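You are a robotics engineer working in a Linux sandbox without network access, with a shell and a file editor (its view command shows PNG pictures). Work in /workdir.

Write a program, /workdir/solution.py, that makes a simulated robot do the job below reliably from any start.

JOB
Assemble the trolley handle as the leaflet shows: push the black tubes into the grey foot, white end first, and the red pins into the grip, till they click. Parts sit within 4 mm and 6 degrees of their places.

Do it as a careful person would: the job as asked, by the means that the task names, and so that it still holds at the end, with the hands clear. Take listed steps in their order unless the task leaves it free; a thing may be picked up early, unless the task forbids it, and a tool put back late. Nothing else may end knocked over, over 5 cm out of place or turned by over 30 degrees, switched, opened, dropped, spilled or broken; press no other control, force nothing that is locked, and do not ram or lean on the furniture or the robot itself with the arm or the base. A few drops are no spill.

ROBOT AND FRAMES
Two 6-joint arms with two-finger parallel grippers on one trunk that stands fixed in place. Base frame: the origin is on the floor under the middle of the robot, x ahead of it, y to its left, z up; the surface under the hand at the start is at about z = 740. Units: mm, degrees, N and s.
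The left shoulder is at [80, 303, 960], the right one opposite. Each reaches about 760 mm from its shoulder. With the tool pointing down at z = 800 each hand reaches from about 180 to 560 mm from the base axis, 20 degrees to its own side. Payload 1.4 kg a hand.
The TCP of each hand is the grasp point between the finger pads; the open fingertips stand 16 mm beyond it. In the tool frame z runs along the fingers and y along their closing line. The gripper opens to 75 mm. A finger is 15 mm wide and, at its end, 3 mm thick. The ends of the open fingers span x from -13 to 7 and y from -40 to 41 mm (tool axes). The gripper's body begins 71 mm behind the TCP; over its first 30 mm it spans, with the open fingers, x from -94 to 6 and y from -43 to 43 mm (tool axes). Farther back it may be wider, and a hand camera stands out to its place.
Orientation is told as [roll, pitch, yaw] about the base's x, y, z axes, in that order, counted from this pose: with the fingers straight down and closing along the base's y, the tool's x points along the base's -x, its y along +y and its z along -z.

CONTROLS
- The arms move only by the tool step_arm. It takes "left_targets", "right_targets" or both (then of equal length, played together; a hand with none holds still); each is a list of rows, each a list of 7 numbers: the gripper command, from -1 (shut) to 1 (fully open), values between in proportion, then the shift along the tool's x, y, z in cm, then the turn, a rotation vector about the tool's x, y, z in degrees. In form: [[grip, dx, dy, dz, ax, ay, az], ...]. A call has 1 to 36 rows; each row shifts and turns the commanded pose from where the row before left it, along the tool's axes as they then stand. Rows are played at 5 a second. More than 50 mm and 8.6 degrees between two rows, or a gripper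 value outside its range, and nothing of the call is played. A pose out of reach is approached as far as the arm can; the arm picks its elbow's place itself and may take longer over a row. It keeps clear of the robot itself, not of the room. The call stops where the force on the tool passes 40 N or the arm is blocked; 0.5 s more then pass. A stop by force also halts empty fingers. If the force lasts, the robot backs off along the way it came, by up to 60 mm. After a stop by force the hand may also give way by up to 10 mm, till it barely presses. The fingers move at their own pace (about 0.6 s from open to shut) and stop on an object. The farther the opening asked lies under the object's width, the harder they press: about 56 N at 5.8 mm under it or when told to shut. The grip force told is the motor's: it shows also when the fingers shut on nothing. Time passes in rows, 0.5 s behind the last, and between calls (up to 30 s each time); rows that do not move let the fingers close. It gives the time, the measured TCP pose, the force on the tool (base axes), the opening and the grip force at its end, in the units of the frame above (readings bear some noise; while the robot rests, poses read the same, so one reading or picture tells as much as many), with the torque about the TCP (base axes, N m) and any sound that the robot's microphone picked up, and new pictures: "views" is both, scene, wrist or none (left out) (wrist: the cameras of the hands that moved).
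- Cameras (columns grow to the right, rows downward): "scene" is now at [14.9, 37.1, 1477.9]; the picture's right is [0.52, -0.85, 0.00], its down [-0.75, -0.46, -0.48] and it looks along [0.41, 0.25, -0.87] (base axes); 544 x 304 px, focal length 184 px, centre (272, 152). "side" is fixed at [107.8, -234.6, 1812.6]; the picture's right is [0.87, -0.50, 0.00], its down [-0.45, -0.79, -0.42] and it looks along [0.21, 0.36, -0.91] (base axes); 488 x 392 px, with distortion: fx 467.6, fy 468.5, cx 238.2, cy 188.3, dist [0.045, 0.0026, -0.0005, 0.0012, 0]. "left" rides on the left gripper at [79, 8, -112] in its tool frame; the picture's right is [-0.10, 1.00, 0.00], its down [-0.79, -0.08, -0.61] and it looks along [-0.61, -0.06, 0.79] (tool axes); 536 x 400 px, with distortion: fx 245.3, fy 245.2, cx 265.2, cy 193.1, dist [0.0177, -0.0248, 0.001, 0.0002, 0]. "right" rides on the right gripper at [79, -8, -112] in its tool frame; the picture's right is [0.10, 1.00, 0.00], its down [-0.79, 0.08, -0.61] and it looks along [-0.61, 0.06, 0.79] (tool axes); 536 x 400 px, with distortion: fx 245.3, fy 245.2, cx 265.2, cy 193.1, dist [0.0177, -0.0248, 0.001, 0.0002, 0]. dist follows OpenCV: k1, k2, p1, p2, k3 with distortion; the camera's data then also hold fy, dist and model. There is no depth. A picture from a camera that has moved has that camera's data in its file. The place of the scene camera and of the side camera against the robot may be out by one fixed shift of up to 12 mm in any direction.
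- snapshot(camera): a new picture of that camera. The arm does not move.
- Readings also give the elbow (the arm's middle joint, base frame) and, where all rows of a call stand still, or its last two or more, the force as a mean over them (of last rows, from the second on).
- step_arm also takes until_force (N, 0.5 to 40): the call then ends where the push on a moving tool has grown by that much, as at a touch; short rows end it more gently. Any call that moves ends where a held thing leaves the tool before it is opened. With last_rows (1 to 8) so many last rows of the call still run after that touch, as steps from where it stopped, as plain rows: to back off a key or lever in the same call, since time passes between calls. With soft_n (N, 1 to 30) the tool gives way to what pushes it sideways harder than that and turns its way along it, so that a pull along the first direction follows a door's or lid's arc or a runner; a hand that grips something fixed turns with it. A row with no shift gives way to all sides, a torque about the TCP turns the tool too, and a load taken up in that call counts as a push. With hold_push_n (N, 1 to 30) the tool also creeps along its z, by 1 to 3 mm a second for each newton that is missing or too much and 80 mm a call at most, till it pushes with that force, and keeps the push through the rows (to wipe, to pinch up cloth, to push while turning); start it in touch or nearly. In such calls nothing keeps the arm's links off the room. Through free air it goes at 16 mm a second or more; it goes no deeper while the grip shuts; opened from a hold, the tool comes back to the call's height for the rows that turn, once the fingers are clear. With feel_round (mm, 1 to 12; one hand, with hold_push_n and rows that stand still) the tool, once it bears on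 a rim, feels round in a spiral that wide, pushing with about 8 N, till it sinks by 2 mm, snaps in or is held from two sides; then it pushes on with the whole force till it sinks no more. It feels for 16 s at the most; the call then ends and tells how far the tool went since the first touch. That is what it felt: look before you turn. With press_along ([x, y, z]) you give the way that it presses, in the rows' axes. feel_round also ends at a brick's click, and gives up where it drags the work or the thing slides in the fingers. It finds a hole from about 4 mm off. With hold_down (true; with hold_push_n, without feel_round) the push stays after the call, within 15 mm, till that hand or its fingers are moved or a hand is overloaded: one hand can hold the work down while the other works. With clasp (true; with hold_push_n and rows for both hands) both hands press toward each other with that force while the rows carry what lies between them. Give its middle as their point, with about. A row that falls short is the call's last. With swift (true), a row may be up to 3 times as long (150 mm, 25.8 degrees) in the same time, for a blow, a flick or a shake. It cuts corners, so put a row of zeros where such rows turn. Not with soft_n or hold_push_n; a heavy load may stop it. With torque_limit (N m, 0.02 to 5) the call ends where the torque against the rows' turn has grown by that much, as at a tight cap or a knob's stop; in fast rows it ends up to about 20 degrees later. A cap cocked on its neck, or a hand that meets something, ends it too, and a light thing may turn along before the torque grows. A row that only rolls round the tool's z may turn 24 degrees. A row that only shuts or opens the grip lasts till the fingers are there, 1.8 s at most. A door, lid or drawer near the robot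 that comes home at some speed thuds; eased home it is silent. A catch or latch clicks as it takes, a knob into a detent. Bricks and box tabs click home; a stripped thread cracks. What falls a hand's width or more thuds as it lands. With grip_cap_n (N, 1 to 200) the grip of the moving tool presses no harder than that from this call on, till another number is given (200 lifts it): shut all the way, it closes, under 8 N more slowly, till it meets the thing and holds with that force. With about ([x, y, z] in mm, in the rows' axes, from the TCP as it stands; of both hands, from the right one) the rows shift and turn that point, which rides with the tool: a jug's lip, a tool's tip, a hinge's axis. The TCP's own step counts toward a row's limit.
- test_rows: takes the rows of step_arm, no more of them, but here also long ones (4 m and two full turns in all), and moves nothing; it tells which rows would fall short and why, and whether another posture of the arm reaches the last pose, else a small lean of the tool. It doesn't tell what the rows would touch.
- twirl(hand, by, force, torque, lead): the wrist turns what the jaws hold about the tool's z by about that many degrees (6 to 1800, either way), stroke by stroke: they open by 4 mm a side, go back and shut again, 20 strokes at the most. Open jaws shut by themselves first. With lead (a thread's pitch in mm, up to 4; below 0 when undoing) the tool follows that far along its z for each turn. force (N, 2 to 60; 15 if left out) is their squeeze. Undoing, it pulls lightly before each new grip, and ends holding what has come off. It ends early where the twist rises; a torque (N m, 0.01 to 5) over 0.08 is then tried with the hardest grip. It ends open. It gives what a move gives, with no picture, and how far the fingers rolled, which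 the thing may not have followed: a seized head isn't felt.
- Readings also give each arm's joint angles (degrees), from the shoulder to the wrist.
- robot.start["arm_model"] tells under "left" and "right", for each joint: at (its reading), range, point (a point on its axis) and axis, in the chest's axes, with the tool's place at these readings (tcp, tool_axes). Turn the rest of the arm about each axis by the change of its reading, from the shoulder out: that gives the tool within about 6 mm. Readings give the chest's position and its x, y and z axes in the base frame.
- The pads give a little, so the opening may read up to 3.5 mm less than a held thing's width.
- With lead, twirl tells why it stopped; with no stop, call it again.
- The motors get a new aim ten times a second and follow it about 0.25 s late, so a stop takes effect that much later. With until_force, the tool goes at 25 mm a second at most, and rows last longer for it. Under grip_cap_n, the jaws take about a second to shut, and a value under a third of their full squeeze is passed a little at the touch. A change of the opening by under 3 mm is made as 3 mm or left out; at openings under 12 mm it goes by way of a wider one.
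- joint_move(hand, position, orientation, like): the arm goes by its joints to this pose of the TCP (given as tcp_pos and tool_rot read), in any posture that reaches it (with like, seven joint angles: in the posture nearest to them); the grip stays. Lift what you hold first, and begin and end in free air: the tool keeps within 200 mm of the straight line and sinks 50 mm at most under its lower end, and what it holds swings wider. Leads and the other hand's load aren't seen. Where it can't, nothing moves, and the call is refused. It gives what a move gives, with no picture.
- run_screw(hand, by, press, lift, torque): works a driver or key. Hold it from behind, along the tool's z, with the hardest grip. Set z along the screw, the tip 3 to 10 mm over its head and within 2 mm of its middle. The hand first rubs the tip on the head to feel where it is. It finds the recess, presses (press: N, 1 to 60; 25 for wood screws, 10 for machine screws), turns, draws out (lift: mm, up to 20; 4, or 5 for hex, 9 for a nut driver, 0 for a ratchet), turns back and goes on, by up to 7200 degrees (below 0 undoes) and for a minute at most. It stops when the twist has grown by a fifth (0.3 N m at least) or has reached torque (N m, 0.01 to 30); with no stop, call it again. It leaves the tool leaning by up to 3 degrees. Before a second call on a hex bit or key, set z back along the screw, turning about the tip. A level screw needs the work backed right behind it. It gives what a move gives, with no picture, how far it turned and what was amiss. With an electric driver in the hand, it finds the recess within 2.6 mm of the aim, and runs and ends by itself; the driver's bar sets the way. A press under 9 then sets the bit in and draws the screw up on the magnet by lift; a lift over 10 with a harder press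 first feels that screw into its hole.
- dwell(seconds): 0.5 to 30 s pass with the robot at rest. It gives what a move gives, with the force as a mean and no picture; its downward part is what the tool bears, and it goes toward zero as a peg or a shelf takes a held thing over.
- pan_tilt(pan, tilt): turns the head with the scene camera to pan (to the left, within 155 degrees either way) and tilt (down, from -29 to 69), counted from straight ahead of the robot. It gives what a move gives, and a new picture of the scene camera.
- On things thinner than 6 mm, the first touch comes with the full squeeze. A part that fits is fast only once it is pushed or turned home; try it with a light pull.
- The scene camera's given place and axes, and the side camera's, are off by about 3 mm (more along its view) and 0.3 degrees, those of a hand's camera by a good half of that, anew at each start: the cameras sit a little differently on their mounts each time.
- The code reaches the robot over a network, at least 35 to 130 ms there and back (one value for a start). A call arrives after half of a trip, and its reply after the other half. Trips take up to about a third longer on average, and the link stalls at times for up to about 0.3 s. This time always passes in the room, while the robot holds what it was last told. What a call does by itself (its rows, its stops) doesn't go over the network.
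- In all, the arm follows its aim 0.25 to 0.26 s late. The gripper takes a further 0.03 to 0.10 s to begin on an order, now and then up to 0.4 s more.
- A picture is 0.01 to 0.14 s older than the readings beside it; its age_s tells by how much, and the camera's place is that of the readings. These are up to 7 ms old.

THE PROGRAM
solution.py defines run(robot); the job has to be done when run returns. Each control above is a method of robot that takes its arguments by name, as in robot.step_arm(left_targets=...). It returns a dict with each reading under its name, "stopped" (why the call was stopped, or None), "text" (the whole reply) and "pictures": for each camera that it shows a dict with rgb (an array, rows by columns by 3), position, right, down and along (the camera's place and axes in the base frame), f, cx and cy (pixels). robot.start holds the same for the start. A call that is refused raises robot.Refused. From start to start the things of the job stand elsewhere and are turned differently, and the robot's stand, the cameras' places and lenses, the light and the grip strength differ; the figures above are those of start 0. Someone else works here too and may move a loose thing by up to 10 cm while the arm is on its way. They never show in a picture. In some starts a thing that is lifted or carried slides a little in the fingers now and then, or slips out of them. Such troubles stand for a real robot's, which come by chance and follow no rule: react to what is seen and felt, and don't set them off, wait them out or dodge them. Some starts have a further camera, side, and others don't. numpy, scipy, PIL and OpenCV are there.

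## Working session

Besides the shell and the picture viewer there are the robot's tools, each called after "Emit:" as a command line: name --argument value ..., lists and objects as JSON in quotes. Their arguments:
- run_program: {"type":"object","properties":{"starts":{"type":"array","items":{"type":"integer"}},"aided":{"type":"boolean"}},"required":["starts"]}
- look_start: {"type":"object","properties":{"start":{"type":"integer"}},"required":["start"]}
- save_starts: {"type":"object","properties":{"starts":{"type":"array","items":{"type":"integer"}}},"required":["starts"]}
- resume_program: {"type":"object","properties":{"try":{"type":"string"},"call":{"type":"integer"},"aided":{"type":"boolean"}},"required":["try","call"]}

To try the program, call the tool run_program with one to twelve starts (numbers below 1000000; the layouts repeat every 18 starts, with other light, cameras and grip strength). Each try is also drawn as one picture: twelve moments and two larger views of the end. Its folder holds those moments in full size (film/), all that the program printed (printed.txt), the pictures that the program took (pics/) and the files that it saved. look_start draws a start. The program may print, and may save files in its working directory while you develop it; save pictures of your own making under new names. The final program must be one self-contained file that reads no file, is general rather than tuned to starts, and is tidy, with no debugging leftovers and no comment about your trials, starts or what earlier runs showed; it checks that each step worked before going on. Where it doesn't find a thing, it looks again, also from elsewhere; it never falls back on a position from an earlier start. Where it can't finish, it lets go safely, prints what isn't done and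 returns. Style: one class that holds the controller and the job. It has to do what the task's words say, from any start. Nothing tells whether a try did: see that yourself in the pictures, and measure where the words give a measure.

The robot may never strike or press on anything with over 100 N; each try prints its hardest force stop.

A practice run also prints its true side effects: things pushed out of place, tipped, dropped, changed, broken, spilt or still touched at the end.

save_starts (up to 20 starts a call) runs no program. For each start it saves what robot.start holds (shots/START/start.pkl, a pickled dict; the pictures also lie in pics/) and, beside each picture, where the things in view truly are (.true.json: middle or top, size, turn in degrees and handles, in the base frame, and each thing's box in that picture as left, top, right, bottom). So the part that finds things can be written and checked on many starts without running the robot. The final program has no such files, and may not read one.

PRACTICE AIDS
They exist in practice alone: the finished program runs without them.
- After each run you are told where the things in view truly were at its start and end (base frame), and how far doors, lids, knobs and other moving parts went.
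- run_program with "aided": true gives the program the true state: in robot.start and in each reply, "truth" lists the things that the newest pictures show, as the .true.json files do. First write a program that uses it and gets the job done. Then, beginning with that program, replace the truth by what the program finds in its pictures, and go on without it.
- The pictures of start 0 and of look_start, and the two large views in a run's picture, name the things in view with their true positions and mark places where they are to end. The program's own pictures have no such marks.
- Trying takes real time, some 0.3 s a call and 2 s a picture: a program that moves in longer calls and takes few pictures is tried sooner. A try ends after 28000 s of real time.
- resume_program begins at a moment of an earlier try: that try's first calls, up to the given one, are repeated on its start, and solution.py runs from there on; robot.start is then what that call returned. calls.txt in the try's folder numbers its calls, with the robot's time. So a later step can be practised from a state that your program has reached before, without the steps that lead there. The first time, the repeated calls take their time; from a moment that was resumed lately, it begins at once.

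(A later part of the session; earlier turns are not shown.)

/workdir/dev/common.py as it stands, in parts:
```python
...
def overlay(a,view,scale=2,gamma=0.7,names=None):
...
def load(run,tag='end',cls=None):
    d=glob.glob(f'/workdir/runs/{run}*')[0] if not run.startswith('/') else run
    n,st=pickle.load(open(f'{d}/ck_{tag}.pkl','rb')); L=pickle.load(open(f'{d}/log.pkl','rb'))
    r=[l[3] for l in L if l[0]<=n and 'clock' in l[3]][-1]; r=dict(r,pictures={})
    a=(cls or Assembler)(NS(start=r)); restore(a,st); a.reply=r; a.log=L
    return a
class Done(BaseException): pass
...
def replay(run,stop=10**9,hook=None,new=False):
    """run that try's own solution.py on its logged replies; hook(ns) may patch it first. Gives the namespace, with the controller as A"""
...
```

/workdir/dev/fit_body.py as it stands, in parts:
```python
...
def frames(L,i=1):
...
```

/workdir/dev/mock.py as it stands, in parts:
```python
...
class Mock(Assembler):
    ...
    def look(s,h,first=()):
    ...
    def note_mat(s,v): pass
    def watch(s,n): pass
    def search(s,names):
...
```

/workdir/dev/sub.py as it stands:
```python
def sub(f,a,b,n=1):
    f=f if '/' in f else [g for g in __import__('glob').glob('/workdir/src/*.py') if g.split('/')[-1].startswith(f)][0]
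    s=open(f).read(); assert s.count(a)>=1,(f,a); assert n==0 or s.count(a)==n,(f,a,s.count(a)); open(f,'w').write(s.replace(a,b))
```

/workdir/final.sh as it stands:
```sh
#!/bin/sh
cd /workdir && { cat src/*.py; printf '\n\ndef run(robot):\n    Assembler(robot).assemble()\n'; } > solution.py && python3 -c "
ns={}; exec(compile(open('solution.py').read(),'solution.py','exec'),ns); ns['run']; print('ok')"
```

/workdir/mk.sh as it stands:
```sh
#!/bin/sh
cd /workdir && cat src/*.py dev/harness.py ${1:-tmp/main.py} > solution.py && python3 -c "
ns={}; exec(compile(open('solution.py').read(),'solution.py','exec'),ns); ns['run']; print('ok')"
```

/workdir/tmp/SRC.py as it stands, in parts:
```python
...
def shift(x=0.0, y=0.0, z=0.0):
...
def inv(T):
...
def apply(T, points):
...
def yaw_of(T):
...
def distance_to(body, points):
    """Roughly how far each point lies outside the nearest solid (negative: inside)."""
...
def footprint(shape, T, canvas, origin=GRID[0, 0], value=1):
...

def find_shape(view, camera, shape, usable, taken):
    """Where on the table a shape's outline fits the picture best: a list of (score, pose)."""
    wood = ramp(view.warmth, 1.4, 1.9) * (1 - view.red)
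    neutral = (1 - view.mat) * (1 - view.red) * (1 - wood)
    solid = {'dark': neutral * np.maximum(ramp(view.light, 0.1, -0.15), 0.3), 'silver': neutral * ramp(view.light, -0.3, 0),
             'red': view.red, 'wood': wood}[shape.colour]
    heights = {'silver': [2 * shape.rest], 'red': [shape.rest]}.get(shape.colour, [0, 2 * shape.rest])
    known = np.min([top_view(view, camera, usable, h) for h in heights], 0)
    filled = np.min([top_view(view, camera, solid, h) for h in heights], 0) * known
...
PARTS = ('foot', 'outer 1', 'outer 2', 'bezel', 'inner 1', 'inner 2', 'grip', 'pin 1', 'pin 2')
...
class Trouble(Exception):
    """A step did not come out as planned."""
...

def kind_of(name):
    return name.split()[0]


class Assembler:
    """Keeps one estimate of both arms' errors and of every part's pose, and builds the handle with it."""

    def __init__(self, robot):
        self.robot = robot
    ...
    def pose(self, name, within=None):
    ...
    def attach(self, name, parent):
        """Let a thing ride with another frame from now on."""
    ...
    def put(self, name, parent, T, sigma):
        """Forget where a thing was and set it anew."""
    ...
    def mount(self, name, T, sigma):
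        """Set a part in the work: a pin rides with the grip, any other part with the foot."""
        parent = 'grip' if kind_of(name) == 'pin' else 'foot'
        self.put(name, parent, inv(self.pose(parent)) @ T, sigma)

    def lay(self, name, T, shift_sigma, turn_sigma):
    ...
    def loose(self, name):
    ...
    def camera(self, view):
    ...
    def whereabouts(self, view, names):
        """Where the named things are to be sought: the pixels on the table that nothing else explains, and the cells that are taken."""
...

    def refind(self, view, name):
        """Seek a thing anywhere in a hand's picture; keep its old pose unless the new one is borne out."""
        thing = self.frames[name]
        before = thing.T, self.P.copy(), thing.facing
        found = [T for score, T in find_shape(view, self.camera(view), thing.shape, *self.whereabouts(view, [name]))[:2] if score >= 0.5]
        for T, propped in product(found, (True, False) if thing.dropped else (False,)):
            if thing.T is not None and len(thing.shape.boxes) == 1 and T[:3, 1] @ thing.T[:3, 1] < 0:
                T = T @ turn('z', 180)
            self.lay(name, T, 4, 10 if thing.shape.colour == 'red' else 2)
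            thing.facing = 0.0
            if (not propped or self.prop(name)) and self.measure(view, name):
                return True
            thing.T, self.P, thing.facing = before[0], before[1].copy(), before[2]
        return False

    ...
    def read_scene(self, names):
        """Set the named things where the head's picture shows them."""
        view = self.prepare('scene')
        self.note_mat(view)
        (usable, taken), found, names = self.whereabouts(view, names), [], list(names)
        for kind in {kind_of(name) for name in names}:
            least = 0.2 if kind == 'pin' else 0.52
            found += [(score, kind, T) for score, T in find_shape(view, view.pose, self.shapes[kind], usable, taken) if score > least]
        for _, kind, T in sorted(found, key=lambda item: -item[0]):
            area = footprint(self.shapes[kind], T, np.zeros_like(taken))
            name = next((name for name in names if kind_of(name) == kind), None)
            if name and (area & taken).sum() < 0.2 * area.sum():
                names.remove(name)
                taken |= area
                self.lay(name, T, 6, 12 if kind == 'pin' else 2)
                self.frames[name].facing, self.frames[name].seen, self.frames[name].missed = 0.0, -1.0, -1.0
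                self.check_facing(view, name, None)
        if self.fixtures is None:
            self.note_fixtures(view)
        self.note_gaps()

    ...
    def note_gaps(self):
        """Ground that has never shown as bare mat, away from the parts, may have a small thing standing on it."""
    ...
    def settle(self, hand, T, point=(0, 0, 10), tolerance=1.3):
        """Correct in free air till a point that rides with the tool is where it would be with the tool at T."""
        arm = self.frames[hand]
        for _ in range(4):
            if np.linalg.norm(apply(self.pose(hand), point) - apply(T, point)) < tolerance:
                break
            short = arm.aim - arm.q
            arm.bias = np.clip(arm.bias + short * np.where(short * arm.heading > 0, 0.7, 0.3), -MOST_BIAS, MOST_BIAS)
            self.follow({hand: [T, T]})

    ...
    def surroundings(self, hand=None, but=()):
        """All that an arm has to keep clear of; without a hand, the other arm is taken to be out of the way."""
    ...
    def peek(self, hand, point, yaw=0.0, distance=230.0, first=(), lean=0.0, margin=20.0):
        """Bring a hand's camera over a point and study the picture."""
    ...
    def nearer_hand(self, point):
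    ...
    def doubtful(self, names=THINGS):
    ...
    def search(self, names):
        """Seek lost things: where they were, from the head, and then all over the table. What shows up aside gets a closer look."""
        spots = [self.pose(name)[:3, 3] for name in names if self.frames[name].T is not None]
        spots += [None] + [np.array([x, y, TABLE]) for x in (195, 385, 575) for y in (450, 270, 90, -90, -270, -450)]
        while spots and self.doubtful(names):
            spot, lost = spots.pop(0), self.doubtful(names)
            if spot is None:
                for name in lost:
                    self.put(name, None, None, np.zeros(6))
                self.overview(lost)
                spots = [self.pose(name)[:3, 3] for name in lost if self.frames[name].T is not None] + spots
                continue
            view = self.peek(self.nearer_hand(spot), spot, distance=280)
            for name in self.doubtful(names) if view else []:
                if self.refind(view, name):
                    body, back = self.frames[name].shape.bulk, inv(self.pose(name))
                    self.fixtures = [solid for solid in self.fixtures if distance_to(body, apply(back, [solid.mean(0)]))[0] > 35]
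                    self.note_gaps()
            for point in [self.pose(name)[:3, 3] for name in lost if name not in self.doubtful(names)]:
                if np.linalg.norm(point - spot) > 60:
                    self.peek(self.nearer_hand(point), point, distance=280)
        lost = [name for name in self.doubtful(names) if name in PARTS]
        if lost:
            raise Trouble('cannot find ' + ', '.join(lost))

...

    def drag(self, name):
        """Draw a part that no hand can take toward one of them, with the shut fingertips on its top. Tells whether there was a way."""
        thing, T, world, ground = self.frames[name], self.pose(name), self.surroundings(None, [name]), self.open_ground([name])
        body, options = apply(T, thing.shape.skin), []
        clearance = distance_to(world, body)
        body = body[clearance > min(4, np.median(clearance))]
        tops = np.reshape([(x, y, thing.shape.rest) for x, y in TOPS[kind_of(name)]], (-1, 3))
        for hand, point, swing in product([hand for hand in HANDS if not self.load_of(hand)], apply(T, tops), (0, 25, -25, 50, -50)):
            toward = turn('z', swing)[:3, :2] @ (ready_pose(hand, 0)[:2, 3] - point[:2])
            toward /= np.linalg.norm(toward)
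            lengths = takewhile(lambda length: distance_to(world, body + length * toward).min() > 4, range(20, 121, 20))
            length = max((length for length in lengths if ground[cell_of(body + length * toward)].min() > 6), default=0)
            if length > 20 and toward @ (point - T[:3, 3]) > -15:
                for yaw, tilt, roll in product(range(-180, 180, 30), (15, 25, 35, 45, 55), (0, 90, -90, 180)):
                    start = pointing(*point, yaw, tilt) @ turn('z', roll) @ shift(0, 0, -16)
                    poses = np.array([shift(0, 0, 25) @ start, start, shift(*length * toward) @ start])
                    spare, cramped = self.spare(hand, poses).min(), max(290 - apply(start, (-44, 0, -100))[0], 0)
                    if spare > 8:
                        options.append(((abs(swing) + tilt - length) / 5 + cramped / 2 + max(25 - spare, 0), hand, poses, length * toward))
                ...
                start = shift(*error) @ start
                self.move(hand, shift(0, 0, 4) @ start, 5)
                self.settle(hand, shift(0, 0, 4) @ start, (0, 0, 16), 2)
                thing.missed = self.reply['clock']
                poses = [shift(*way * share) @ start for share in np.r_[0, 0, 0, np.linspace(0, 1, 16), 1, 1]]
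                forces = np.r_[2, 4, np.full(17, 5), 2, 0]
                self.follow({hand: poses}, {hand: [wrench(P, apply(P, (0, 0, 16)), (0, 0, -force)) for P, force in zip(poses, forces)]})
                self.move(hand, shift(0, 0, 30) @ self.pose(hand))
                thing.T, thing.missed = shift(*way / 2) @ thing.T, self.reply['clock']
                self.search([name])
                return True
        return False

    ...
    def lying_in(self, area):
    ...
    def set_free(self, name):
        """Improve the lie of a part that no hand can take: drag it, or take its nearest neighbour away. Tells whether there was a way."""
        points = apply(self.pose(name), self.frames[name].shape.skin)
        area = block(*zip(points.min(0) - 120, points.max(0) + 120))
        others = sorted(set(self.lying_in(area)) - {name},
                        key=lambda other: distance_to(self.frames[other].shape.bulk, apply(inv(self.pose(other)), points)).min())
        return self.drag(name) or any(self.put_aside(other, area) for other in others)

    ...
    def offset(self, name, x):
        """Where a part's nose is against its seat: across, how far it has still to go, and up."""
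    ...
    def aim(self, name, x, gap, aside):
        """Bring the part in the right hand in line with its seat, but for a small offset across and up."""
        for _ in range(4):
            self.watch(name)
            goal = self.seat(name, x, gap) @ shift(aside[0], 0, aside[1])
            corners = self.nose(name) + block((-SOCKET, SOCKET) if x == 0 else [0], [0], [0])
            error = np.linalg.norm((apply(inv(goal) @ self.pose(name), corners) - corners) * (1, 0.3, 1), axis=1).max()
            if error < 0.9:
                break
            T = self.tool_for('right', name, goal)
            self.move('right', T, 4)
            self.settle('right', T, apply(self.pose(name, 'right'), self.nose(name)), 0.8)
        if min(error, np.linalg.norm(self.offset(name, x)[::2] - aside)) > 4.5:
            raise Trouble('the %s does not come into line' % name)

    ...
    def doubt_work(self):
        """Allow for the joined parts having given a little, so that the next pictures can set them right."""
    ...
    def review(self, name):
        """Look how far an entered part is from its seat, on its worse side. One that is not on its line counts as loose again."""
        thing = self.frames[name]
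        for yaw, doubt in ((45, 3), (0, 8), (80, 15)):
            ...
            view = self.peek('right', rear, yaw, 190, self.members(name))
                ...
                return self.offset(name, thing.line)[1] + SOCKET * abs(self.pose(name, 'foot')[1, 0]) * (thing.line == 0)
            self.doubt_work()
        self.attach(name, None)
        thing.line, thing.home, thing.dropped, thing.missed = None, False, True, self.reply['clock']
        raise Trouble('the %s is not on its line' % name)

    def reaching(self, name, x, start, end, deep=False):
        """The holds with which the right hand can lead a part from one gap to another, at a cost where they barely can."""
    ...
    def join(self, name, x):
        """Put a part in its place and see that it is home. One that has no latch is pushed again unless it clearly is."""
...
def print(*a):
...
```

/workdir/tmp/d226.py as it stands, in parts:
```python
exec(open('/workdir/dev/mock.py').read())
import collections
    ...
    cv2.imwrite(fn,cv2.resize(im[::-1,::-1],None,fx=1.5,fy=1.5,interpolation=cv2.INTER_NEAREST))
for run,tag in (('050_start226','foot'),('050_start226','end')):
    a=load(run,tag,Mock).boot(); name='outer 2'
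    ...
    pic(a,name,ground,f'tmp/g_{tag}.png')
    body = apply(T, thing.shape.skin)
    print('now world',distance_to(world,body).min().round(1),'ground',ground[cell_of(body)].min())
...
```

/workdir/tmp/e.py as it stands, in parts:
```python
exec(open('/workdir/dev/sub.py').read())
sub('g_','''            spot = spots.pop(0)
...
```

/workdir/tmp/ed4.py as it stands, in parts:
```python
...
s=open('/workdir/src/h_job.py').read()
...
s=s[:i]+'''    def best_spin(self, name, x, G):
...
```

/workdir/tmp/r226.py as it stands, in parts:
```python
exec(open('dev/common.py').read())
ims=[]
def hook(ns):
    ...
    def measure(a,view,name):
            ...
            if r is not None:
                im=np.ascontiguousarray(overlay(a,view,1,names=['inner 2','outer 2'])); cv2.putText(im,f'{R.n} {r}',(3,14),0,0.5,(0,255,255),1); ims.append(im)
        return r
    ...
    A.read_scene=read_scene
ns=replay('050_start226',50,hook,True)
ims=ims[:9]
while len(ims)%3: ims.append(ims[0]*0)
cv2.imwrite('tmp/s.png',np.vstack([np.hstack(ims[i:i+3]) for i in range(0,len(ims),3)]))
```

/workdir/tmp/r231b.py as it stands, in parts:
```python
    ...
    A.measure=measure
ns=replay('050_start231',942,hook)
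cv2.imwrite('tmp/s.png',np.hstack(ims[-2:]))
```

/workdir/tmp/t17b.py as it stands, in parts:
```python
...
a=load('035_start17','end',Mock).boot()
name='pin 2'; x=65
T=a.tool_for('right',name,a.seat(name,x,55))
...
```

```bash
cd /workdir && cat > tmp/r226b.py <<'E'
exec(open('dev/common.py').read())
ims=[]
def hook(ns):
    A=ns['Assembler']; me=A.measure; R=ns['R']
    def measure(a,view,name):
        r=me(a,view,name)
        if name=='inner 2' and R.n==45:
            ims.append(np.ascontiguousarray(overlay(a,view,3,names=['inner 2','outer 2']))[600:1100,600:])
            u,t=a.whereabouts(view,[name]); ims.append(cv2.resize((view.rgb[...,::-1]*(0.4+0.6*u[...,None])).astype(np.uint8),None,fx=3,fy=3)[::-1,::-1][600:1100,600:])
            sys.stdout.write(str([(k,s.boxes) for k,s in a.shapes.items() if k in('inner','outer')])+'\n')
        return r
    A.measure=measure
ns=replay('050_start226',46,hook,True)
cv2.imwrite('tmp/s.png',np.vstack(ims[-2:]))
E
python3 tmp/r226b.py 2>&1 | tail -3
```

```text
[('outer', [(-13, 13, -115, 115)]), ('inner', [(-10.5, 10.5, -135, 135)])]
```

View /workdir/tmp/s.png

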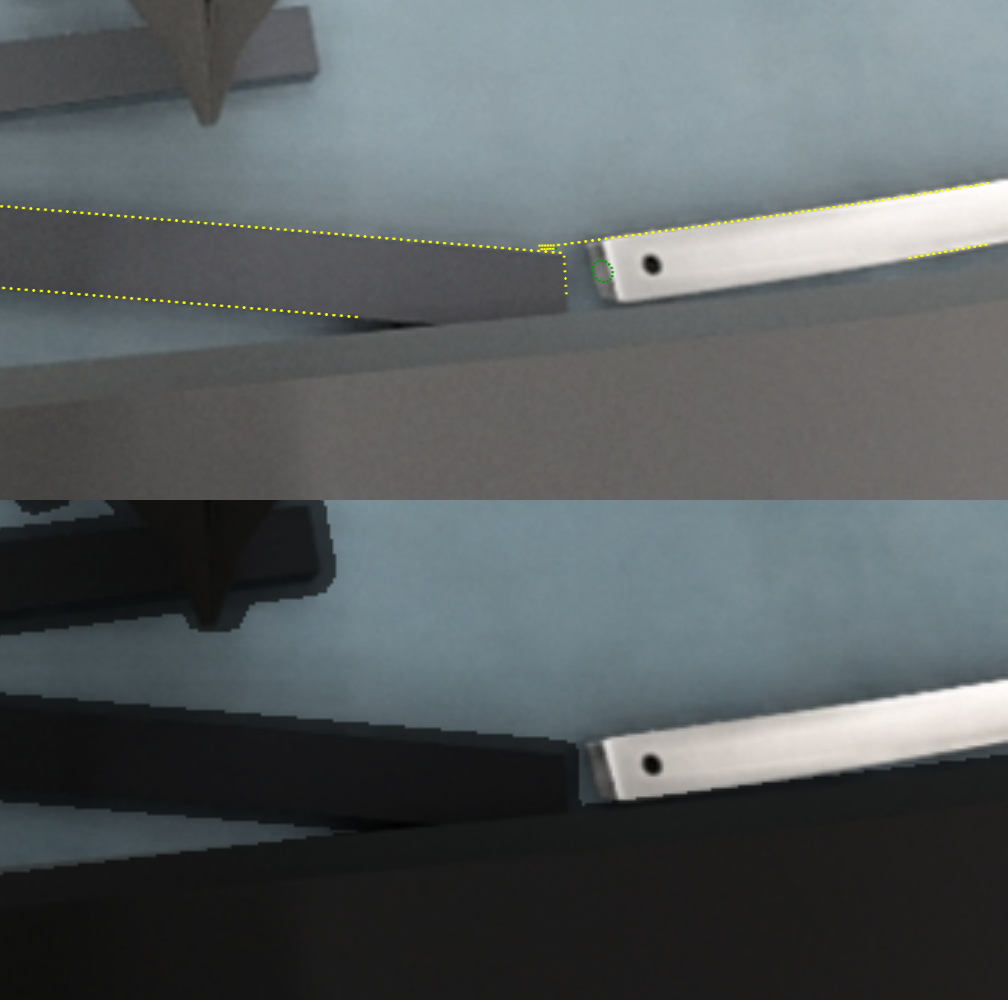

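```bash
cd /workdir && timeout 550 python3 dev/whole.py 0 050_start226 042_start154 042_start28 2>&1 | cut -c1-330; cat tmp/fitstats.txt
```

```text
050_start226 site [390. 150.] 5 spare 27 FAIL moves 5 back 0 183s Trouble: cannot get the outer 2 into the right hand | Trouble: cannot get the outer 2 into the right hand | Trouble: cannot get the outer 2 into the right hand | Trouble: cannot get the outer 2 into t
042_start154 site [375. 315.] 5 spare 31 ok moves 8 back 0 50s dragged outer 2 [180.7 251.4 749. ] [220.2 257.7 749. ] | dragged inner 2 [170.7  -6.8 746.5] [236.8  93.3 746.5]
042_start28 site [375. 315.] 10 spare 27 ok moves 10 back 0 81s dragged outer 2 [195.4 256.5 749. ] [254.8 265.  749. ] | dragged inner 2 [187.6 -11.6 746.5] [248.6  91.7 746.5]
050_start225 2002 834
050_start227 1455 659
050_start228 2313 934
```

```bash
cd /workdir && cat > tmp/r231c.py <<'E'
exec(open('dev/common.py').read())
# old code up to call 941, then the new measure/study on the picture that misled it
New=Assembler
def hook(ns):
    A=ns['Assembler']; R=ns['R']; st=A.study
    def study(a,hand,*k):
        if R.n==942 and hand=='right':
            for which in (('measure',),('study','vouched'),('measure','study','vouched')):
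                b=type('B',(A,),{n:getattr(New,n) for n in which}); 
                if 'study' not in which: b.study=st
                c=b.__new__(b); c.__dict__=dict(a.__dict__); c.P=a.P.copy(); c.frames={n:NS(**{x:(y.copy() if isinstance(y,np.ndarray) else y) for x,y in vars(f).items()}) for n,f in a.frames.items()}
                v=c.study(hand,*k)
                sys.stdout.write(f"{which} {c.pose('foot')[:3,3].round()} {[n for n in PARTS if c.frames[n].seen==v.clock]}\n")
            raise Done()
        return st(a,hand,*k)
    A.study=study
replay('050_start231',945,hook)
E
python3 tmp/r231c.py 2>&1 | tail -3
```

```text
('measure',) [394. 324. 753.] ['outer 1', 'outer 2', 'bezel', 'grip', 'pin 1', 'pin 2']
('study', 'vouched') [394. 324. 753.] ['outer 1', 'outer 2', 'bezel', 'grip', 'pin 1', 'pin 2']
('measure', 'study', 'vouched') [394. 324. 753.] ['outer 1', 'outer 2', 'bezel', 'grip', 'pin 1', 'pin 2']
```

```bash
cd /workdir; sed -i "s/^    body = apply(T, thing.shape.skin)$/    body = apply(T, thing.shape.skin); c=distance_to(world,body); body=body[c>4]/; s/(('050_start226','foot'),('050_start226','end'))/(('050_start226','end'),)/" tmp/d226.py && python3 tmp/d226.py | cut -c1-120; cat tmp/fitstats.txt
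```

```text
050_start226 end {'foot': (array([388., 151.]), 5), 'outer 1': (array([476., 374.]), 5), 'outer 2': (array([184., 255.])
now world 4.1 ground 0.0
left [169. 161.] 0 [0.8 0.5] [] 0 -63 0
left [169. 161.] 25 [0.6 0.8] [] 0 -87 0
left [169. 161.] -25 [1.  0.1] [] 0 -27 0
left [169. 161.] 50 [0.1 1. ] [] 0 -95 0
left [169. 161.] -50 [ 0.9 -0.3] [] 0 14 0
left [184. 255.] 0 [1.  0.1] [] 0 0 0
left [184. 255.] 25 [0.8 0.6] [] 0 0 0
left [184. 255.] -25 [ 1.  -0.3] [] 0 0 0
left [184. 255.] 50 [0.5 0.8] [] 0 0 0
left [184. 255.] -50 [ 0.8 -0.7] [] 0 0 0
left [200. 348.] 0 [ 0.9 -0.4] [] 0 -22 0
left [200. 348.] 25 [1. 0.] [] 0 19 0
left [200. 348.] -25 [ 0.7 -0.8] [] 0 -59 0
left [200. 348.] 50 [0.9 0.5] [] 0 56 0
left [200. 348.] -50 [ 0.3 -1. ] [] 0 -85 0
right [169. 161.] 0 [ 0.4 -0.9] [] 0 80 0
right [169. 161.] 25 [ 0.8 -0.7] [] 0 50 0
right [169. 161.] -25 [-0. -1.] [] 0 94 0
right [169. 161.] 50 [ 1.  -0.3] [] 0 11 0
right [169. 161.] -50 [-0.5 -0.9] [] 0 91 0
right [184. 255.] 0 [ 0.3 -0.9] [] 0 0 0
right [184. 255.] 25 [ 0.7 -0.7] [] 0 0 0
right [184. 255.] -25 [-0.1 -1. ] [] 0 0 0
right [184. 255.] 50 [ 0.9 -0.4] [] 0 0 0
right [184. 255.] -50 [-0.5 -0.8] [] 0 0 0
right [200. 348.] 0 [ 0.2 -1. ] [] 0 -87 0
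right [200. 348.] 25 [ 0.6 -0.8] [] 0 -63 0
right [200. 348.] -25 [-0.2 -1. ] [] 0 -95 0
right [200. 348.] 50 [ 0.9 -0.4] [] 0 -26 0
right [200. 348.] -50 [-0.6 -0.8] [] 0 -85 0
050_start225 2002 834
050_start227 1455 659
050_start228 2313 934
050_start229 1529 698
050_start230 1606 717
050_start232 1472 706
050_start233 1615 986
050_start234 1879 772
```

```bash
cd /workdir && python3 - <<'E'
exec(open('dev/sub.py').read())
sub('g_','''        clearance = distance_to(world, body)
        body = body[clearance > min(4, np.median(clearance))]
''','''        touching = [other for other in PARTS if self.loose(other) and self.apart(name, other) < 4]
        rest = self.surroundings(None, touching)
''')
sub('g_','distance_to(world, body + length * toward)','distance_to(rest, body + length * toward)')
sub('g_','''                thing.T, thing.missed = shift(*way / 2) @ thing.T, self.reply['clock']
                self.search([name])
''','''                thing.T = shift(*way / 2) @ thing.T
                for other in touching:
                    self.frames[other].missed = self.reply['clock']
                self.search(touching)
''')
sub('g_','''    def drag(self, name):
''','''    def apart(self, name, other):
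        return distance_to(self.frames[other].shape.bulk, apply(self.pose(name, other), self.frames[name].shape.skin)).min()

    def drag(self, name):
''')
sub('h_','''        others = sorted(set(self.lying_in(area)) - {name},
                        key=lambda other: distance_to(self.frames[other].shape.bulk, apply(inv(self.pose(other)), points)).min())
''','''        others = sorted(set(self.lying_in(area)) - {name}, key=lambda other: self.apart(name, other))
''')
E
timeout 550 python3 dev/whole.py 0 050_start226 2>&1 | cut -c1-330
```

```text
050_start226 site [390. 150.] 5 spare 27 ok moves 7 back 0 69s dragged outer 2 [184.  255.9 748.9] [248.  357.4 748.9] | dragged inner 2 [172.8  45.  746.5] [281.4  -5.9 746.5]
```

```bash
cd /workdir && cat > tmp/fs.py <<'E'
import pickle,glob,collections,numpy as np
MATE=dict(outer=('foot',),bezel=('outer',),inner=('bezel',),grip=('inner',),pin=('grip',))
cnt=collections.Counter(); strict=collections.Counter()
for f in sorted(glob.glob('tmp/fits_*.pkl')):
    rec=pickle.load(open(f,'rb')); run=f[-7:-4]
    by=collections.defaultdict(list)
    for r in rec:
        if 'watch' in r['stack']: by[r['n']].append(r)
    for n,rs in by.items():
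        held=rs[0]['held']['right']
        if not held: continue
        k=held[0].split()[0]
        seen={r['name'].split()[0] for r in rs if r['res']}
        ok=bool(seen&set(MATE[k])); own=any(r['res'] and r['name']==held[0] for r in rs)
        cnt[k,'aim' if 'aim' in rs[0]['stack'] else 'other',ok,own]+=1
        if not ok and 'aim' in rs[0]['stack'] and k!='grip': print(run,n,held,[(r['hand'][0],r['name'],r['res']) for r in rs if r['name'].split()[0] in MATE[k]])
    for r in rec:
        if r['name']=='foot' and not r['was'][2] and r['res'] is not None:
            ft=r['fit']; st=ft['agreement']>=0.8 and ft['ends']>=max(0.25,1-ft['support'])
            strict[r['was'][3],r['res'],st,'doubtful' if r['was'][0]<=r['was'][1] else '']+=1
for k in sorted(cnt): print(k,cnt[k])
print(strict)
E
python3 tmp/fs.py | tail -60
```

```text
232 424 ['inner 2'] [('r', 'bezel', None), ('l', 'bezel', None)]
232 430 ['inner 2'] [('r', 'bezel', None), ('l', 'bezel', None)]
232 435 ['inner 2'] [('r', 'bezel', None), ('l', 'bezel', None)]
233 722 ['inner 2'] [('r', 'bezel', None), ('l', 'bezel', None)]
233 725 ['inner 2'] [('r', 'bezel', None), ('l', 'bezel', None)]
('bezel', 'aim', True, True) 35
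('bezel', 'other', True, True) 14
('grip', 'aim', False, True) 1
('grip', 'aim', True, True) 30
('grip', 'other', False, True) 10
('inner', 'aim', False, True) 5
('inner', 'aim', True, True) 47
('inner', 'other', True, True) 20
('outer', 'aim', True, True) 73
('outer', 'other', True, True) 24
('pin', 'aim', True, True) 81
('pin', 'other', True, True) 46
Counter({(None, True, True, ''): 465, ('left', True, True, ''): 452, ('left', True, False, ''): 28, (None, True, False, ''): 7, (None, False, False, ''): 1, (None, False, False, 'doubtful'): 1, (None, True, True, 'doubtful'): 1})
```

```bash
cd /workdir && sed -i "s/^MATE=.*/MATE=dict(outer=('foot',),bezel=('foot',),inner=('foot',),grip=('foot',),pin=('grip',))/; s/ and k!='grip'//" tmp/fs.py && python3 tmp/fs.py | tail -30; cat >> tmp/fs.py <<'E'
print('misses')
for f in sorted(glob.glob('tmp/fits_*.pkl')):
    rec=pickle.load(open(f,'rb')); run=f[-7:-4]
    c=collections.Counter((r['name'].split()[0],'loose' if r['was'][2] else r['was'][3]) for r in rec if r['res'] is False)
    print(run,dict(c))
E
python3 tmp/fs.py | sed -n '/misses/,$p'
```

```text
('bezel', 'aim', True, True) 35
('bezel', 'other', True, True) 14
('grip', 'aim', True, True) 31
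('grip', 'other', True, True) 10
('inner', 'aim', True, True) 52
('inner', 'other', True, True) 20
('outer', 'aim', True, True) 73
('outer', 'other', True, True) 24
('pin', 'aim', True, True) 81
('pin', 'other', True, True) 46
Counter({(None, True, True, ''): 465, ('left', True, True, ''): 452, ('left', True, False, ''): 28, (None, True, False, ''): 7, (None, False, False, ''): 1, (None, False, False, 'doubtful'): 1, (None, True, True, 'doubtful'): 1})
misses
224 {('bezel', 'loose'): 2, ('pin', 'loose'): 2}
225 {('outer', 'loose'): 3, ('inner', 'loose'): 3, ('foot', None): 2}
227 {('outer', 'loose'): 1, ('pin', 'loose'): 8}
228 {('outer', 'loose'): 1, ('inner', 'loose'): 1}
229 {('outer', 'foot'): 1}
230 {('foot', 'loose'): 1, ('bezel', 'loose'): 1, ('outer', 'foot'): 1}
232 {('outer', 'loose'): 1, ('outer', 'foot'): 1}
233 {('pin', 'loose'): 2, ('bezel', 'loose'): 1}
234 {('pin', 'loose'): 1, ('outer', 'foot'): 8}
235 {('outer', 'loose'): 1, ('outer', 'foot'): 1}
```

```bash
cd /workdir && python3 - <<'E'
exec(open('dev/sub.py').read())
sub('d_','''def kind_of(name):
    return name.split()[0]
''','''def kind_of(name):
    return name.split()[0]


def base_of(name):
    """The part from which another one's seat is reckoned."""
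    return 'grip' if kind_of(name) == 'pin' else 'foot'
''')
sub('d_','''        """Set a part in the work: a pin rides with the grip, any other part with the foot."""
        parent = 'grip' if kind_of(name) == 'pin' else 'foot'
        self.put(name, parent, inv(self.pose(parent)) @ T, sigma)
''','''        """Set a part in the work, to ride with it."""
        self.put(name, base_of(name), inv(self.pose(base_of(name))) @ T, sigma)
''')
sub('h_','''        for _ in range(4):
            self.watch(name)
            goal =''','''        began = self.reply['clock']
        for _ in range(4):
            self.watch(name)
            goal =''')
sub('h_','''        if min(error, np.linalg.norm(self.offset(name, x)[::2] - aside)) > 4.5:
''','''        if self.frames[base_of(name)].seen < began:
            self.frames['foot'].missed = self.reply['clock']
            raise Trouble('the %s is not where it was' % base_of(name))
        if min(error, np.linalg.norm(self.offset(name, x)[::2] - aside)) > 4.5:
''')
sub('h_','''            self.doubt_work()
        self.attach(name, None)
''','''            self.doubt_work()
            if self.frames['foot'].seen < self.reply['clock']:
                self.frames['foot'].missed = self.reply['clock']
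                self.search(['foot'])
        self.attach(name, None)
''')
s=open('dev/mock.py').read()
s=s.replace("    def watch(s,n): pass","    def watch(s,n): s.look('right')")
open('dev/mock.py','w').write(s)
E
grep -h -c "review" runs/050_start*/notes.txt | tr '\n' ' '; cat > tmp/fs2.py <<'E'
import pickle,glob,collections
for f in sorted(glob.glob('tmp/fits_*.pkl')):
    rec=pickle.load(open(f,'rb')); by=collections.defaultdict(list)
    for r in rec:
        if 'review' in r['stack']: by[r['n']].append(r)
    print(f[-7:-4],len(by),[(n,[(r['name'],r['res']) for r in rs if r['res'] is False]) for n,rs in by.items() if any(r['res'] is False for r in rs)], 'foot seen',sum(any(r['name']=='foot' and r['res'] for r in rs) for rs in by.values()))
E
python3 tmp/fs2.py
```

```text
9 9 0 8 9 9 10 5 9 9 10 9 224 9 [] foot seen 9
225 9 [] foot seen 7
227 8 [] foot seen 6
228 9 [] foot seen 3
229 9 [] foot seen 7
230 10 [] foot seen 8
232 9 [] foot seen 7
233 9 [] foot seen 4
234 10 [] foot seen 8
235 9 [] foot seen 6
```

```bash
cd /workdir && cat > tmp/r231d.py <<'E'
exec(open('dev/common.py').read())
ims=[]
def hook(ns):
    A=ns['Assembler']; R=ns['R']; fs=ns['find_shape']; me=A.measure
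    def find_shape(view,cam,shape,usable):
        f=fs(view,cam,shape,usable)
        if R.n>1015 and shape is ns['A'].shapes['foot']:
            sys.stdout.write(f"{R.n} {view.hand} find "+' '.join(f"{s:.2f}@{T[:2,3].round()}/{yaw_of(T):.0f}" for s,T in f[:3])+'\n')
        return f
    def measure(a,view,name):
        if R.n>1015 and name=='foot':
            fit=a.fit(view,name); p=a.pose(name)
            im=np.ascontiguousarray(overlay(a,view,1,names=['foot']))
        r=me(a,view,name)
        if R.n>1015 and name=='foot':
            sys.stdout.write(f"   {R.n} measure {p[:2,3].round()}/{yaw_of(p):.0f} {r} {fit and {k:round(float(v),2) for k,v in vars(fit).items() if np.ndim(v)==0}}\n")
            if r is not None: cv2.putText(im,f'{R.n} {r}',(3,14),0,0.5,(0,255,255),1); ims.append(im)
        return r
    ns['find_shape']=find_shape; A.measure=measure
replay('050_start231',1130,hook)
ims=ims[:9]
while len(ims)%3: ims.append(ims[0]*0)
cv2.imwrite('tmp/s.png',np.vstack([np.hstack(ims[i:i+3]) for i in range(0,len(ims),3)]))
E
python3 tmp/r231d.py 2>&1 | grep -v Trouble | cut -c1-200 | tail -50
```

```text
1016 left find 0.68@[390. 320.]/-172 0.56@[318. 380.]/-80 0.52@[382. 392.]/-168
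   1016 measure [390. 320.]/-172 True {'seen': 507.32, 'length': 1624.62, 'ends': 1.0, 'agreement': 0.72, 'support': 0.25}
   1019 measure [388. 329.]/3 False {'seen': 130.48, 'length': 411.45, 'ends': 1.0, 'agreement': 0.44, 'support': 0.1}
1019 right find 0.64@[318. 378.]/-80 0.64@[312. 495.]/92 0.39@[358. 372.]/64
   1019 measure [318. 378.]/-80 False {'seen': 237.14, 'length': 925.85, 'ends': 1.0, 'agreement': 0.59, 'support': 0.21}
   1019 measure [312. 495.]/92 True {'seen': 153.4, 'length': 554.53, 'ends': 1.0, 'agreement': 0.69, 'support': 0.3}
   1025 measure [305. 502.]/93 True {'seen': 366.46, 'length': 1319.09, 'ends': 1.0, 'agreement': 0.67, 'support': 0.22}
   1028 measure [305. 511.]/93 None None
   1039 measure [305. 511.]/93 False {'seen': 228.23, 'length': 763.57, 'ends': 1.0, 'agreement': 0.58, 'support': 0.2}
1039 left find 0.67@[362. 615.]/4 0.52@[305. 550.]/-84 0.39@[305. 365.]/-64
   1039 measure [362. 615.]/4 True {'seen': 258.68, 'length': 1002.07, 'ends': 1.0, 'agreement': 0.99, 'support': 0.49}
1039 left find 0.67@[362. 615.]/4 0.52@[308. 550.]/-84 0.39@[305. 365.]/-64
   1039 measure [362. 615.]/4 True {'seen': 259.01, 'length': 1002.08, 'ends': 1.0, 'agreement': 0.99, 'support': 0.49}
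   1042 measure [364. 617.]/5 None None
1042 left find 0.60@[315. 408.]/-88 0.46@[440. 505.]/-84 0.44@[310. 508.]/-84
   1042 measure [315. 408.]/-88 False {'seen': 340.18, 'length': 1290.51, 'ends': 1.0, 'agreement': 0.59, 'support': 0.16}
1047 right find 0.63@[390. 320.]/-176 0.56@[382. 385.]/-164 0.35@[452. 365.]/92
   1047 measure [390. 320.]/-176 True {'seen': 319.05, 'length': 1084.35, 'ends': 1.0, 'agreement': 0.72, 'support': 0.24}
   1052 measure [391. 314.]/4 True {'seen': 333.21, 'length': 954.69, 'ends': 1.0, 'agreement': 0.64, 'support': 0.22}
   1074 measure [393. 311.]/3 False {'seen': 407.93, 'length': 1353.23, 'ends': 1.0, 'agreement': 0.59, 'support': 0.19}
1074 left find 0.76@[390. 318.]/-176 0.74@[370. 618.]/4 0.65@[312. 550.]/92
   1074 measure [390. 318.]/-176 True {'seen': 439.29, 'length': 1477.46, 'ends': 1.0, 'agreement': 0.82, 'support': 0.19}
1074 left find 0.76@[390. 318.]/-176 0.74@[365. 615.]/4 0.65@[382. 392.]/-180
   1074 measure [390. 318.]/-176 True {'seen': 438.46, 'length': 1477.64, 'ends': 1.0, 'agreement': 0.83, 'support': 0.19}
   1077 measure [390. 316.]/6 False {'seen': 403.07, 'length': 1460.63, 'ends': 1.0, 'agreement': 0.59, 'support': 0.25}
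1077 left find 0.68@[390. 318.]/-176 0.61@[385. 388.]/12 0.58@[440. 462.]/96
   1077 measure [390. 318.]/-176 True {'seen': 416.8, 'length': 1252.87, 'ends': 1.0, 'agreement': 0.81, 'support': 0.29}
1077 left find 0.68@[392. 318.]/-176 0.61@[320. 375.]/-80 0.61@[385. 388.]/12
   1077 measure [392. 318.]/-176 True {'seen': 421.44, 'length': 1254.24, 'ends': 1.0, 'agreement': 0.8, 'support': 0.27}
   1082 measure [392. 315.]/7 True {'seen': 359.44, 'length': 1250.64, 'ends': 1.0, 'agreement': 0.66, 'support': 0.2}
   1087 measure [393. 314.]/7 False {'seen': 348.66, 'length': 1081.6, 'ends': 1.0, 'agreement': 0.53, 'support': 0.22}
1087 left find 0.63@[390. 318.]/-176 0.62@[320. 375.]/-80 0.61@[385. 390.]/-172
   1087 measure [390. 318.]/-176 True {'seen': 336.88, 'length': 1187.31, 'ends': 1.0, 'agreement': 0.83, 'support': 0.23}
   1092 measure [397. 319.]/5 None None
1092 right find 0.27@[ 792. -398.]/112 0.22@[ 828. -402.]/88 0.17@[ 775. -450.]/-100
1098 right find 
1101 right find 
   1109 measure [390. 317.]/7 False {'seen': 145.71, 'length': 288.91, 'ends': 1.0, 'agreement': 0.45, 'support': 0.33}
1109 left find 0.32@[455. 380.]/92 0.22@[420. 332.]/92 0.15@[415. 435.]/136
1109 left find 0.32@[455. 380.]/92 0.22@[420. 332.]/92 0.15@[415. 435.]/136
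   1112 measure [390. 316.]/7 True {'seen': 319.5, 'length': 1036.31, 'ends': 1.0, 'agreement': 0.6, 'support': 0.19}
   1115 measure [390. 314.]/7 False {'seen': 152.89, 'length': 631.74, 'ends': 1.0, 'agreement': 0.48, 'support': 0.15}
1115 left find 0.41@[455. 388.]/92 0.28@[422. 295.]/-132 0.24@[418. 375.]/-52
1115 left find 0.41@[455. 388.]/92 0.28@[422. 295.]/-132 0.24@[418. 375.]/-52
   1120 measure [390. 314.]/7 None None
1120 right find 
   1123 measure [390. 314.]/7 None None
1123 right find 0.28@[ 778. -390.]/-132 0.19@[ 825. -435.]/-48 0.18@[ 830. -385.]/88
1126 right find 0.29@[ 795. -422.]/-64 0.23@[ 828. -408.]/88 0.19@[ 772. -445.]/-104
1129 right find 
```

View /workdir/tmp/s.png

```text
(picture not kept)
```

```bash
cd /workdir && python3 - <<'E'
exec(open('dev/sub.py').read())
sub('e_','''    def refind(self, view, name):
''','''    def silhouette(self, name):
        """The shape by which a thing is sought: its own, together with the dark parts that are joined to it."""
        shape = self.frames[name].shape
        joined = [np.add(box, np.repeat(frame.T[:2, 3], 2)) for frame in self.frames.values()
                  if frame.parent == name and frame.shape.colour == 'dark' for box in frame.shape.boxes]
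        return NS(colour=shape.colour, rest=shape.rest, boxes=[*shape.boxes, *joined])

    def refind(self, view, name):
''')
sub('e_','''        found = [T for score, T in find_shape(view, self.camera(view), thing.shape, *self.whereabouts(view, [name]))[:2] if score >= 0.5]
        for T, propped in product(found, (True, False) if thing.dropped else (False,)):
''','''        found = find_shape(view, self.camera(view), self.silhouette(name), *self.whereabouts(view, [name]))
        for T, propped in product([T for score, T in found[:2] if score >= 0.5], (True, False) if thing.dropped else (False,)):
''')
sub('e_','''        for kind in {kind_of(name) for name in names}:
''','''        shapes = {kind_of(name): self.silhouette(name) for name in names}
        for kind, shape in shapes.items():
''')
sub('e_','find_shape(view, view.pose, self.shapes[kind], usable, taken)','find_shape(view, view.pose, shape, usable, taken)')
sub('e_','area = footprint(self.shapes[kind], T, np.zeros_like(taken))','area = footprint(shapes[kind], T, np.zeros_like(taken))')
sub('g_','''            for name in self.doubtful(names) if view else []:
                if self.refind(view, name):
                    body, back = self.frames[name].shape.bulk, inv(self.pose(name))
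                    self.fixtures = [solid for solid in self.fixtures if distance_to(body, apply(back, [solid.mean(0)]))[0] > 35]
                    self.note_gaps()
            for point in [self.pose(name)[:3, 3] for name in lost if name not in self.doubtful(names)]:
                if np.linalg.norm(point - spot) > 60:
                    self.peek(self.nearer_hand(point), point, distance=280)
''','''            for name in [name for name in lost if view and (self.frames[name].seen == view.clock or self.refind(view, name))]:
                body, back, point = self.frames[name].shape.bulk, inv(self.pose(name)), self.pose(name)[:3, 3]
                self.fixtures = [solid for solid in self.fixtures if distance_to(body, apply(back, [solid.mean(0)]))[0] > 35]
                self.note_gaps()
                if self.doubtful([name]) or np.linalg.norm(point - spot) > 60:
                    self.peek(self.nearer_hand(point), point, distance=280)
''')
E
cat > tmp/r231e.py <<'E'
exec(open('dev/common.py').read())
New=Assembler
def clone(a):
    c=New.__new__(New); c.__dict__=dict(a.__dict__); c.P=a.P.copy(); c.views={}
    c.frames={n:NS(**{x:(y.copy() if isinstance(y,np.ndarray) else y) for x,y in vars(f).items()}) for n,f in a.frames.items()}
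    return c
def hook(ns):
    A=ns['Assembler']; R=ns['R']; pr=A.prepare
    def prepare(a,cam):
        if R.n>1015:
            c=clone(a); c.put('foot',None,None,np.zeros(6)); c.frames['foot'].missed=c.reply['clock']; v=c.prepare(cam); t=time.time()
            f=find_shape(v,c.camera(v),c.silhouette('foot'),*c.whereabouts(v,['foot'])); t=time.time()-t
            out=f"{R.n} {cam} {t:.1f}s "+' '.join(f"{s:.2f}@{T[:2,3].round()}/{yaw_of(T):.0f}" for s,T in f[:2])
            if cam!='scene' and c.refind(v,'foot'): out+=f"  => {c.pose('foot')[:2,3].round()}/{yaw_of(c.pose('foot')):.0f}"
            sys.stdout.write(out+'\n')
        return pr(a,cam)
    A.prepare=prepare
replay('050_start231',1115,hook)
E
python3 tmp/r231e.py 2>&1 | grep -v Trouble | cut -c1-200 | tail -40
```

```text
1016 left 1.0s 0.37@[388. 320.]/-176 0.29@[388. 390.]/-172
1019 right 1.0s 0.26@[368. 612.]/4 0.20@[385. 342.]/-176
1025 left 1.1s 0.59@[368. 620.]/4 0.31@[360. 692.]/4  => [364. 619.]/5
1028 left 0.9s 0.09@[448. 382.]/-84 0.07@[398. 270.]/-176
1031 scene 1.8s 0.66@[365. 622.]/4 0.42@[360. 700.]/4
1034 right 0.0s 
1039 left 1.1s 0.38@[365. 615.]/4 0.19@[390. 258.]/-176
1042 left 1.3s 0.39@[365. 610.]/4 0.34@[368. 578.]/4
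1047 right 1.2s 0.21@[388. 318.]/-172 0.16@[380. 388.]/8
1052 left 1.3s 0.62@[368. 618.]/4 0.37@[370. 580.]/4
1057 right 0.1s 
1060 right 1.0s 0.09@[418. 322.]/-172 0.08@[442. 385.]/-80
1063 right 0.0s 
1066 right 0.0s 
1069 right 1.0s 0.07@[ 218. -460.]/-180 0.06@[ 218. -428.]/-180
1074 left 1.1s 0.79@[368. 618.]/4 0.42@[362. 690.]/4  => [365. 617.]/5
1077 left 1.0s 0.42@[388. 318.]/-176 0.33@[370. 598.]/4
1082 right 1.1s 0.21@[390. 318.]/-172 0.12@[380. 395.]/-172
1087 left 1.1s 0.60@[368. 618.]/4 0.36@[370. 580.]/4
1092 right 0.9s 0.08@[ 820. -402.]/-88 0.07@[ 788. -402.]/100
1095 right 0.0s 
1098 right 0.1s 
1101 right 0.1s 
1104 right 0.1s 
1109 left 1.1s 0.08@[448. 380.]/-88 0.07@[398. 268.]/-176
1112 left 1.3s 0.49@[368. 618.]/4 0.27@[372. 540.]/4
1115 left 1.1s 0.10@[450. 385.]/-88 0.08@[392. 272.]/-180
```

```bash
cd /workdir && ./final.sh && python3 dev/lint.py | tail -5; (timeout 500 python3 dev/whole.py 0 050_start231 043_start100 050_start224 2>&1 | cut -c1-250) & (timeout 500 python3 dev/whole.py 1.6 042_start46 050_start233 050_start229 2>&1 | cut -c1-250); wait; rm -rf tmp/src_051; cp -r src tmp/src_051; ./mk.sh
```

```text
ok
attrs never read set()
2151 lines; >140: 0 >150: 0
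050_start231 site [390. 315.] 5 spare 33 ok moves 8 back 0 14s 
043_start100 site [390. 330.] 5 spare 27 ok moves 6 back 0 37s dragged outer 2 [188.5 260.9 749. ] [255.  360.8 749. ] | dragged inner 2 [180.8  -7.6 746.5] [244.3  94.2 746.5]
050_start224 site [420. 240.] 5 spare 27 ok moves 7 back 0 12s 
042_start46 site [390. 315.] 5 spare 31 ok moves 5 back 0 37s dragged outer 2 [190.5 255.  749. ] [253.4 357.2 749. ] | dragged inner 2 [182.  -13.4 746.5] [244.3  89.2 746.5]
050_start233 site [420.  15.] -10 spare 14 ok moves 6 back 0 14s dragged bezel [779.5 161.4 753. ] [660.8 178.9 753. ]
050_start229 site [435. 300.] -0 spare 27 ok moves 8 back 0 12s 
ok
```

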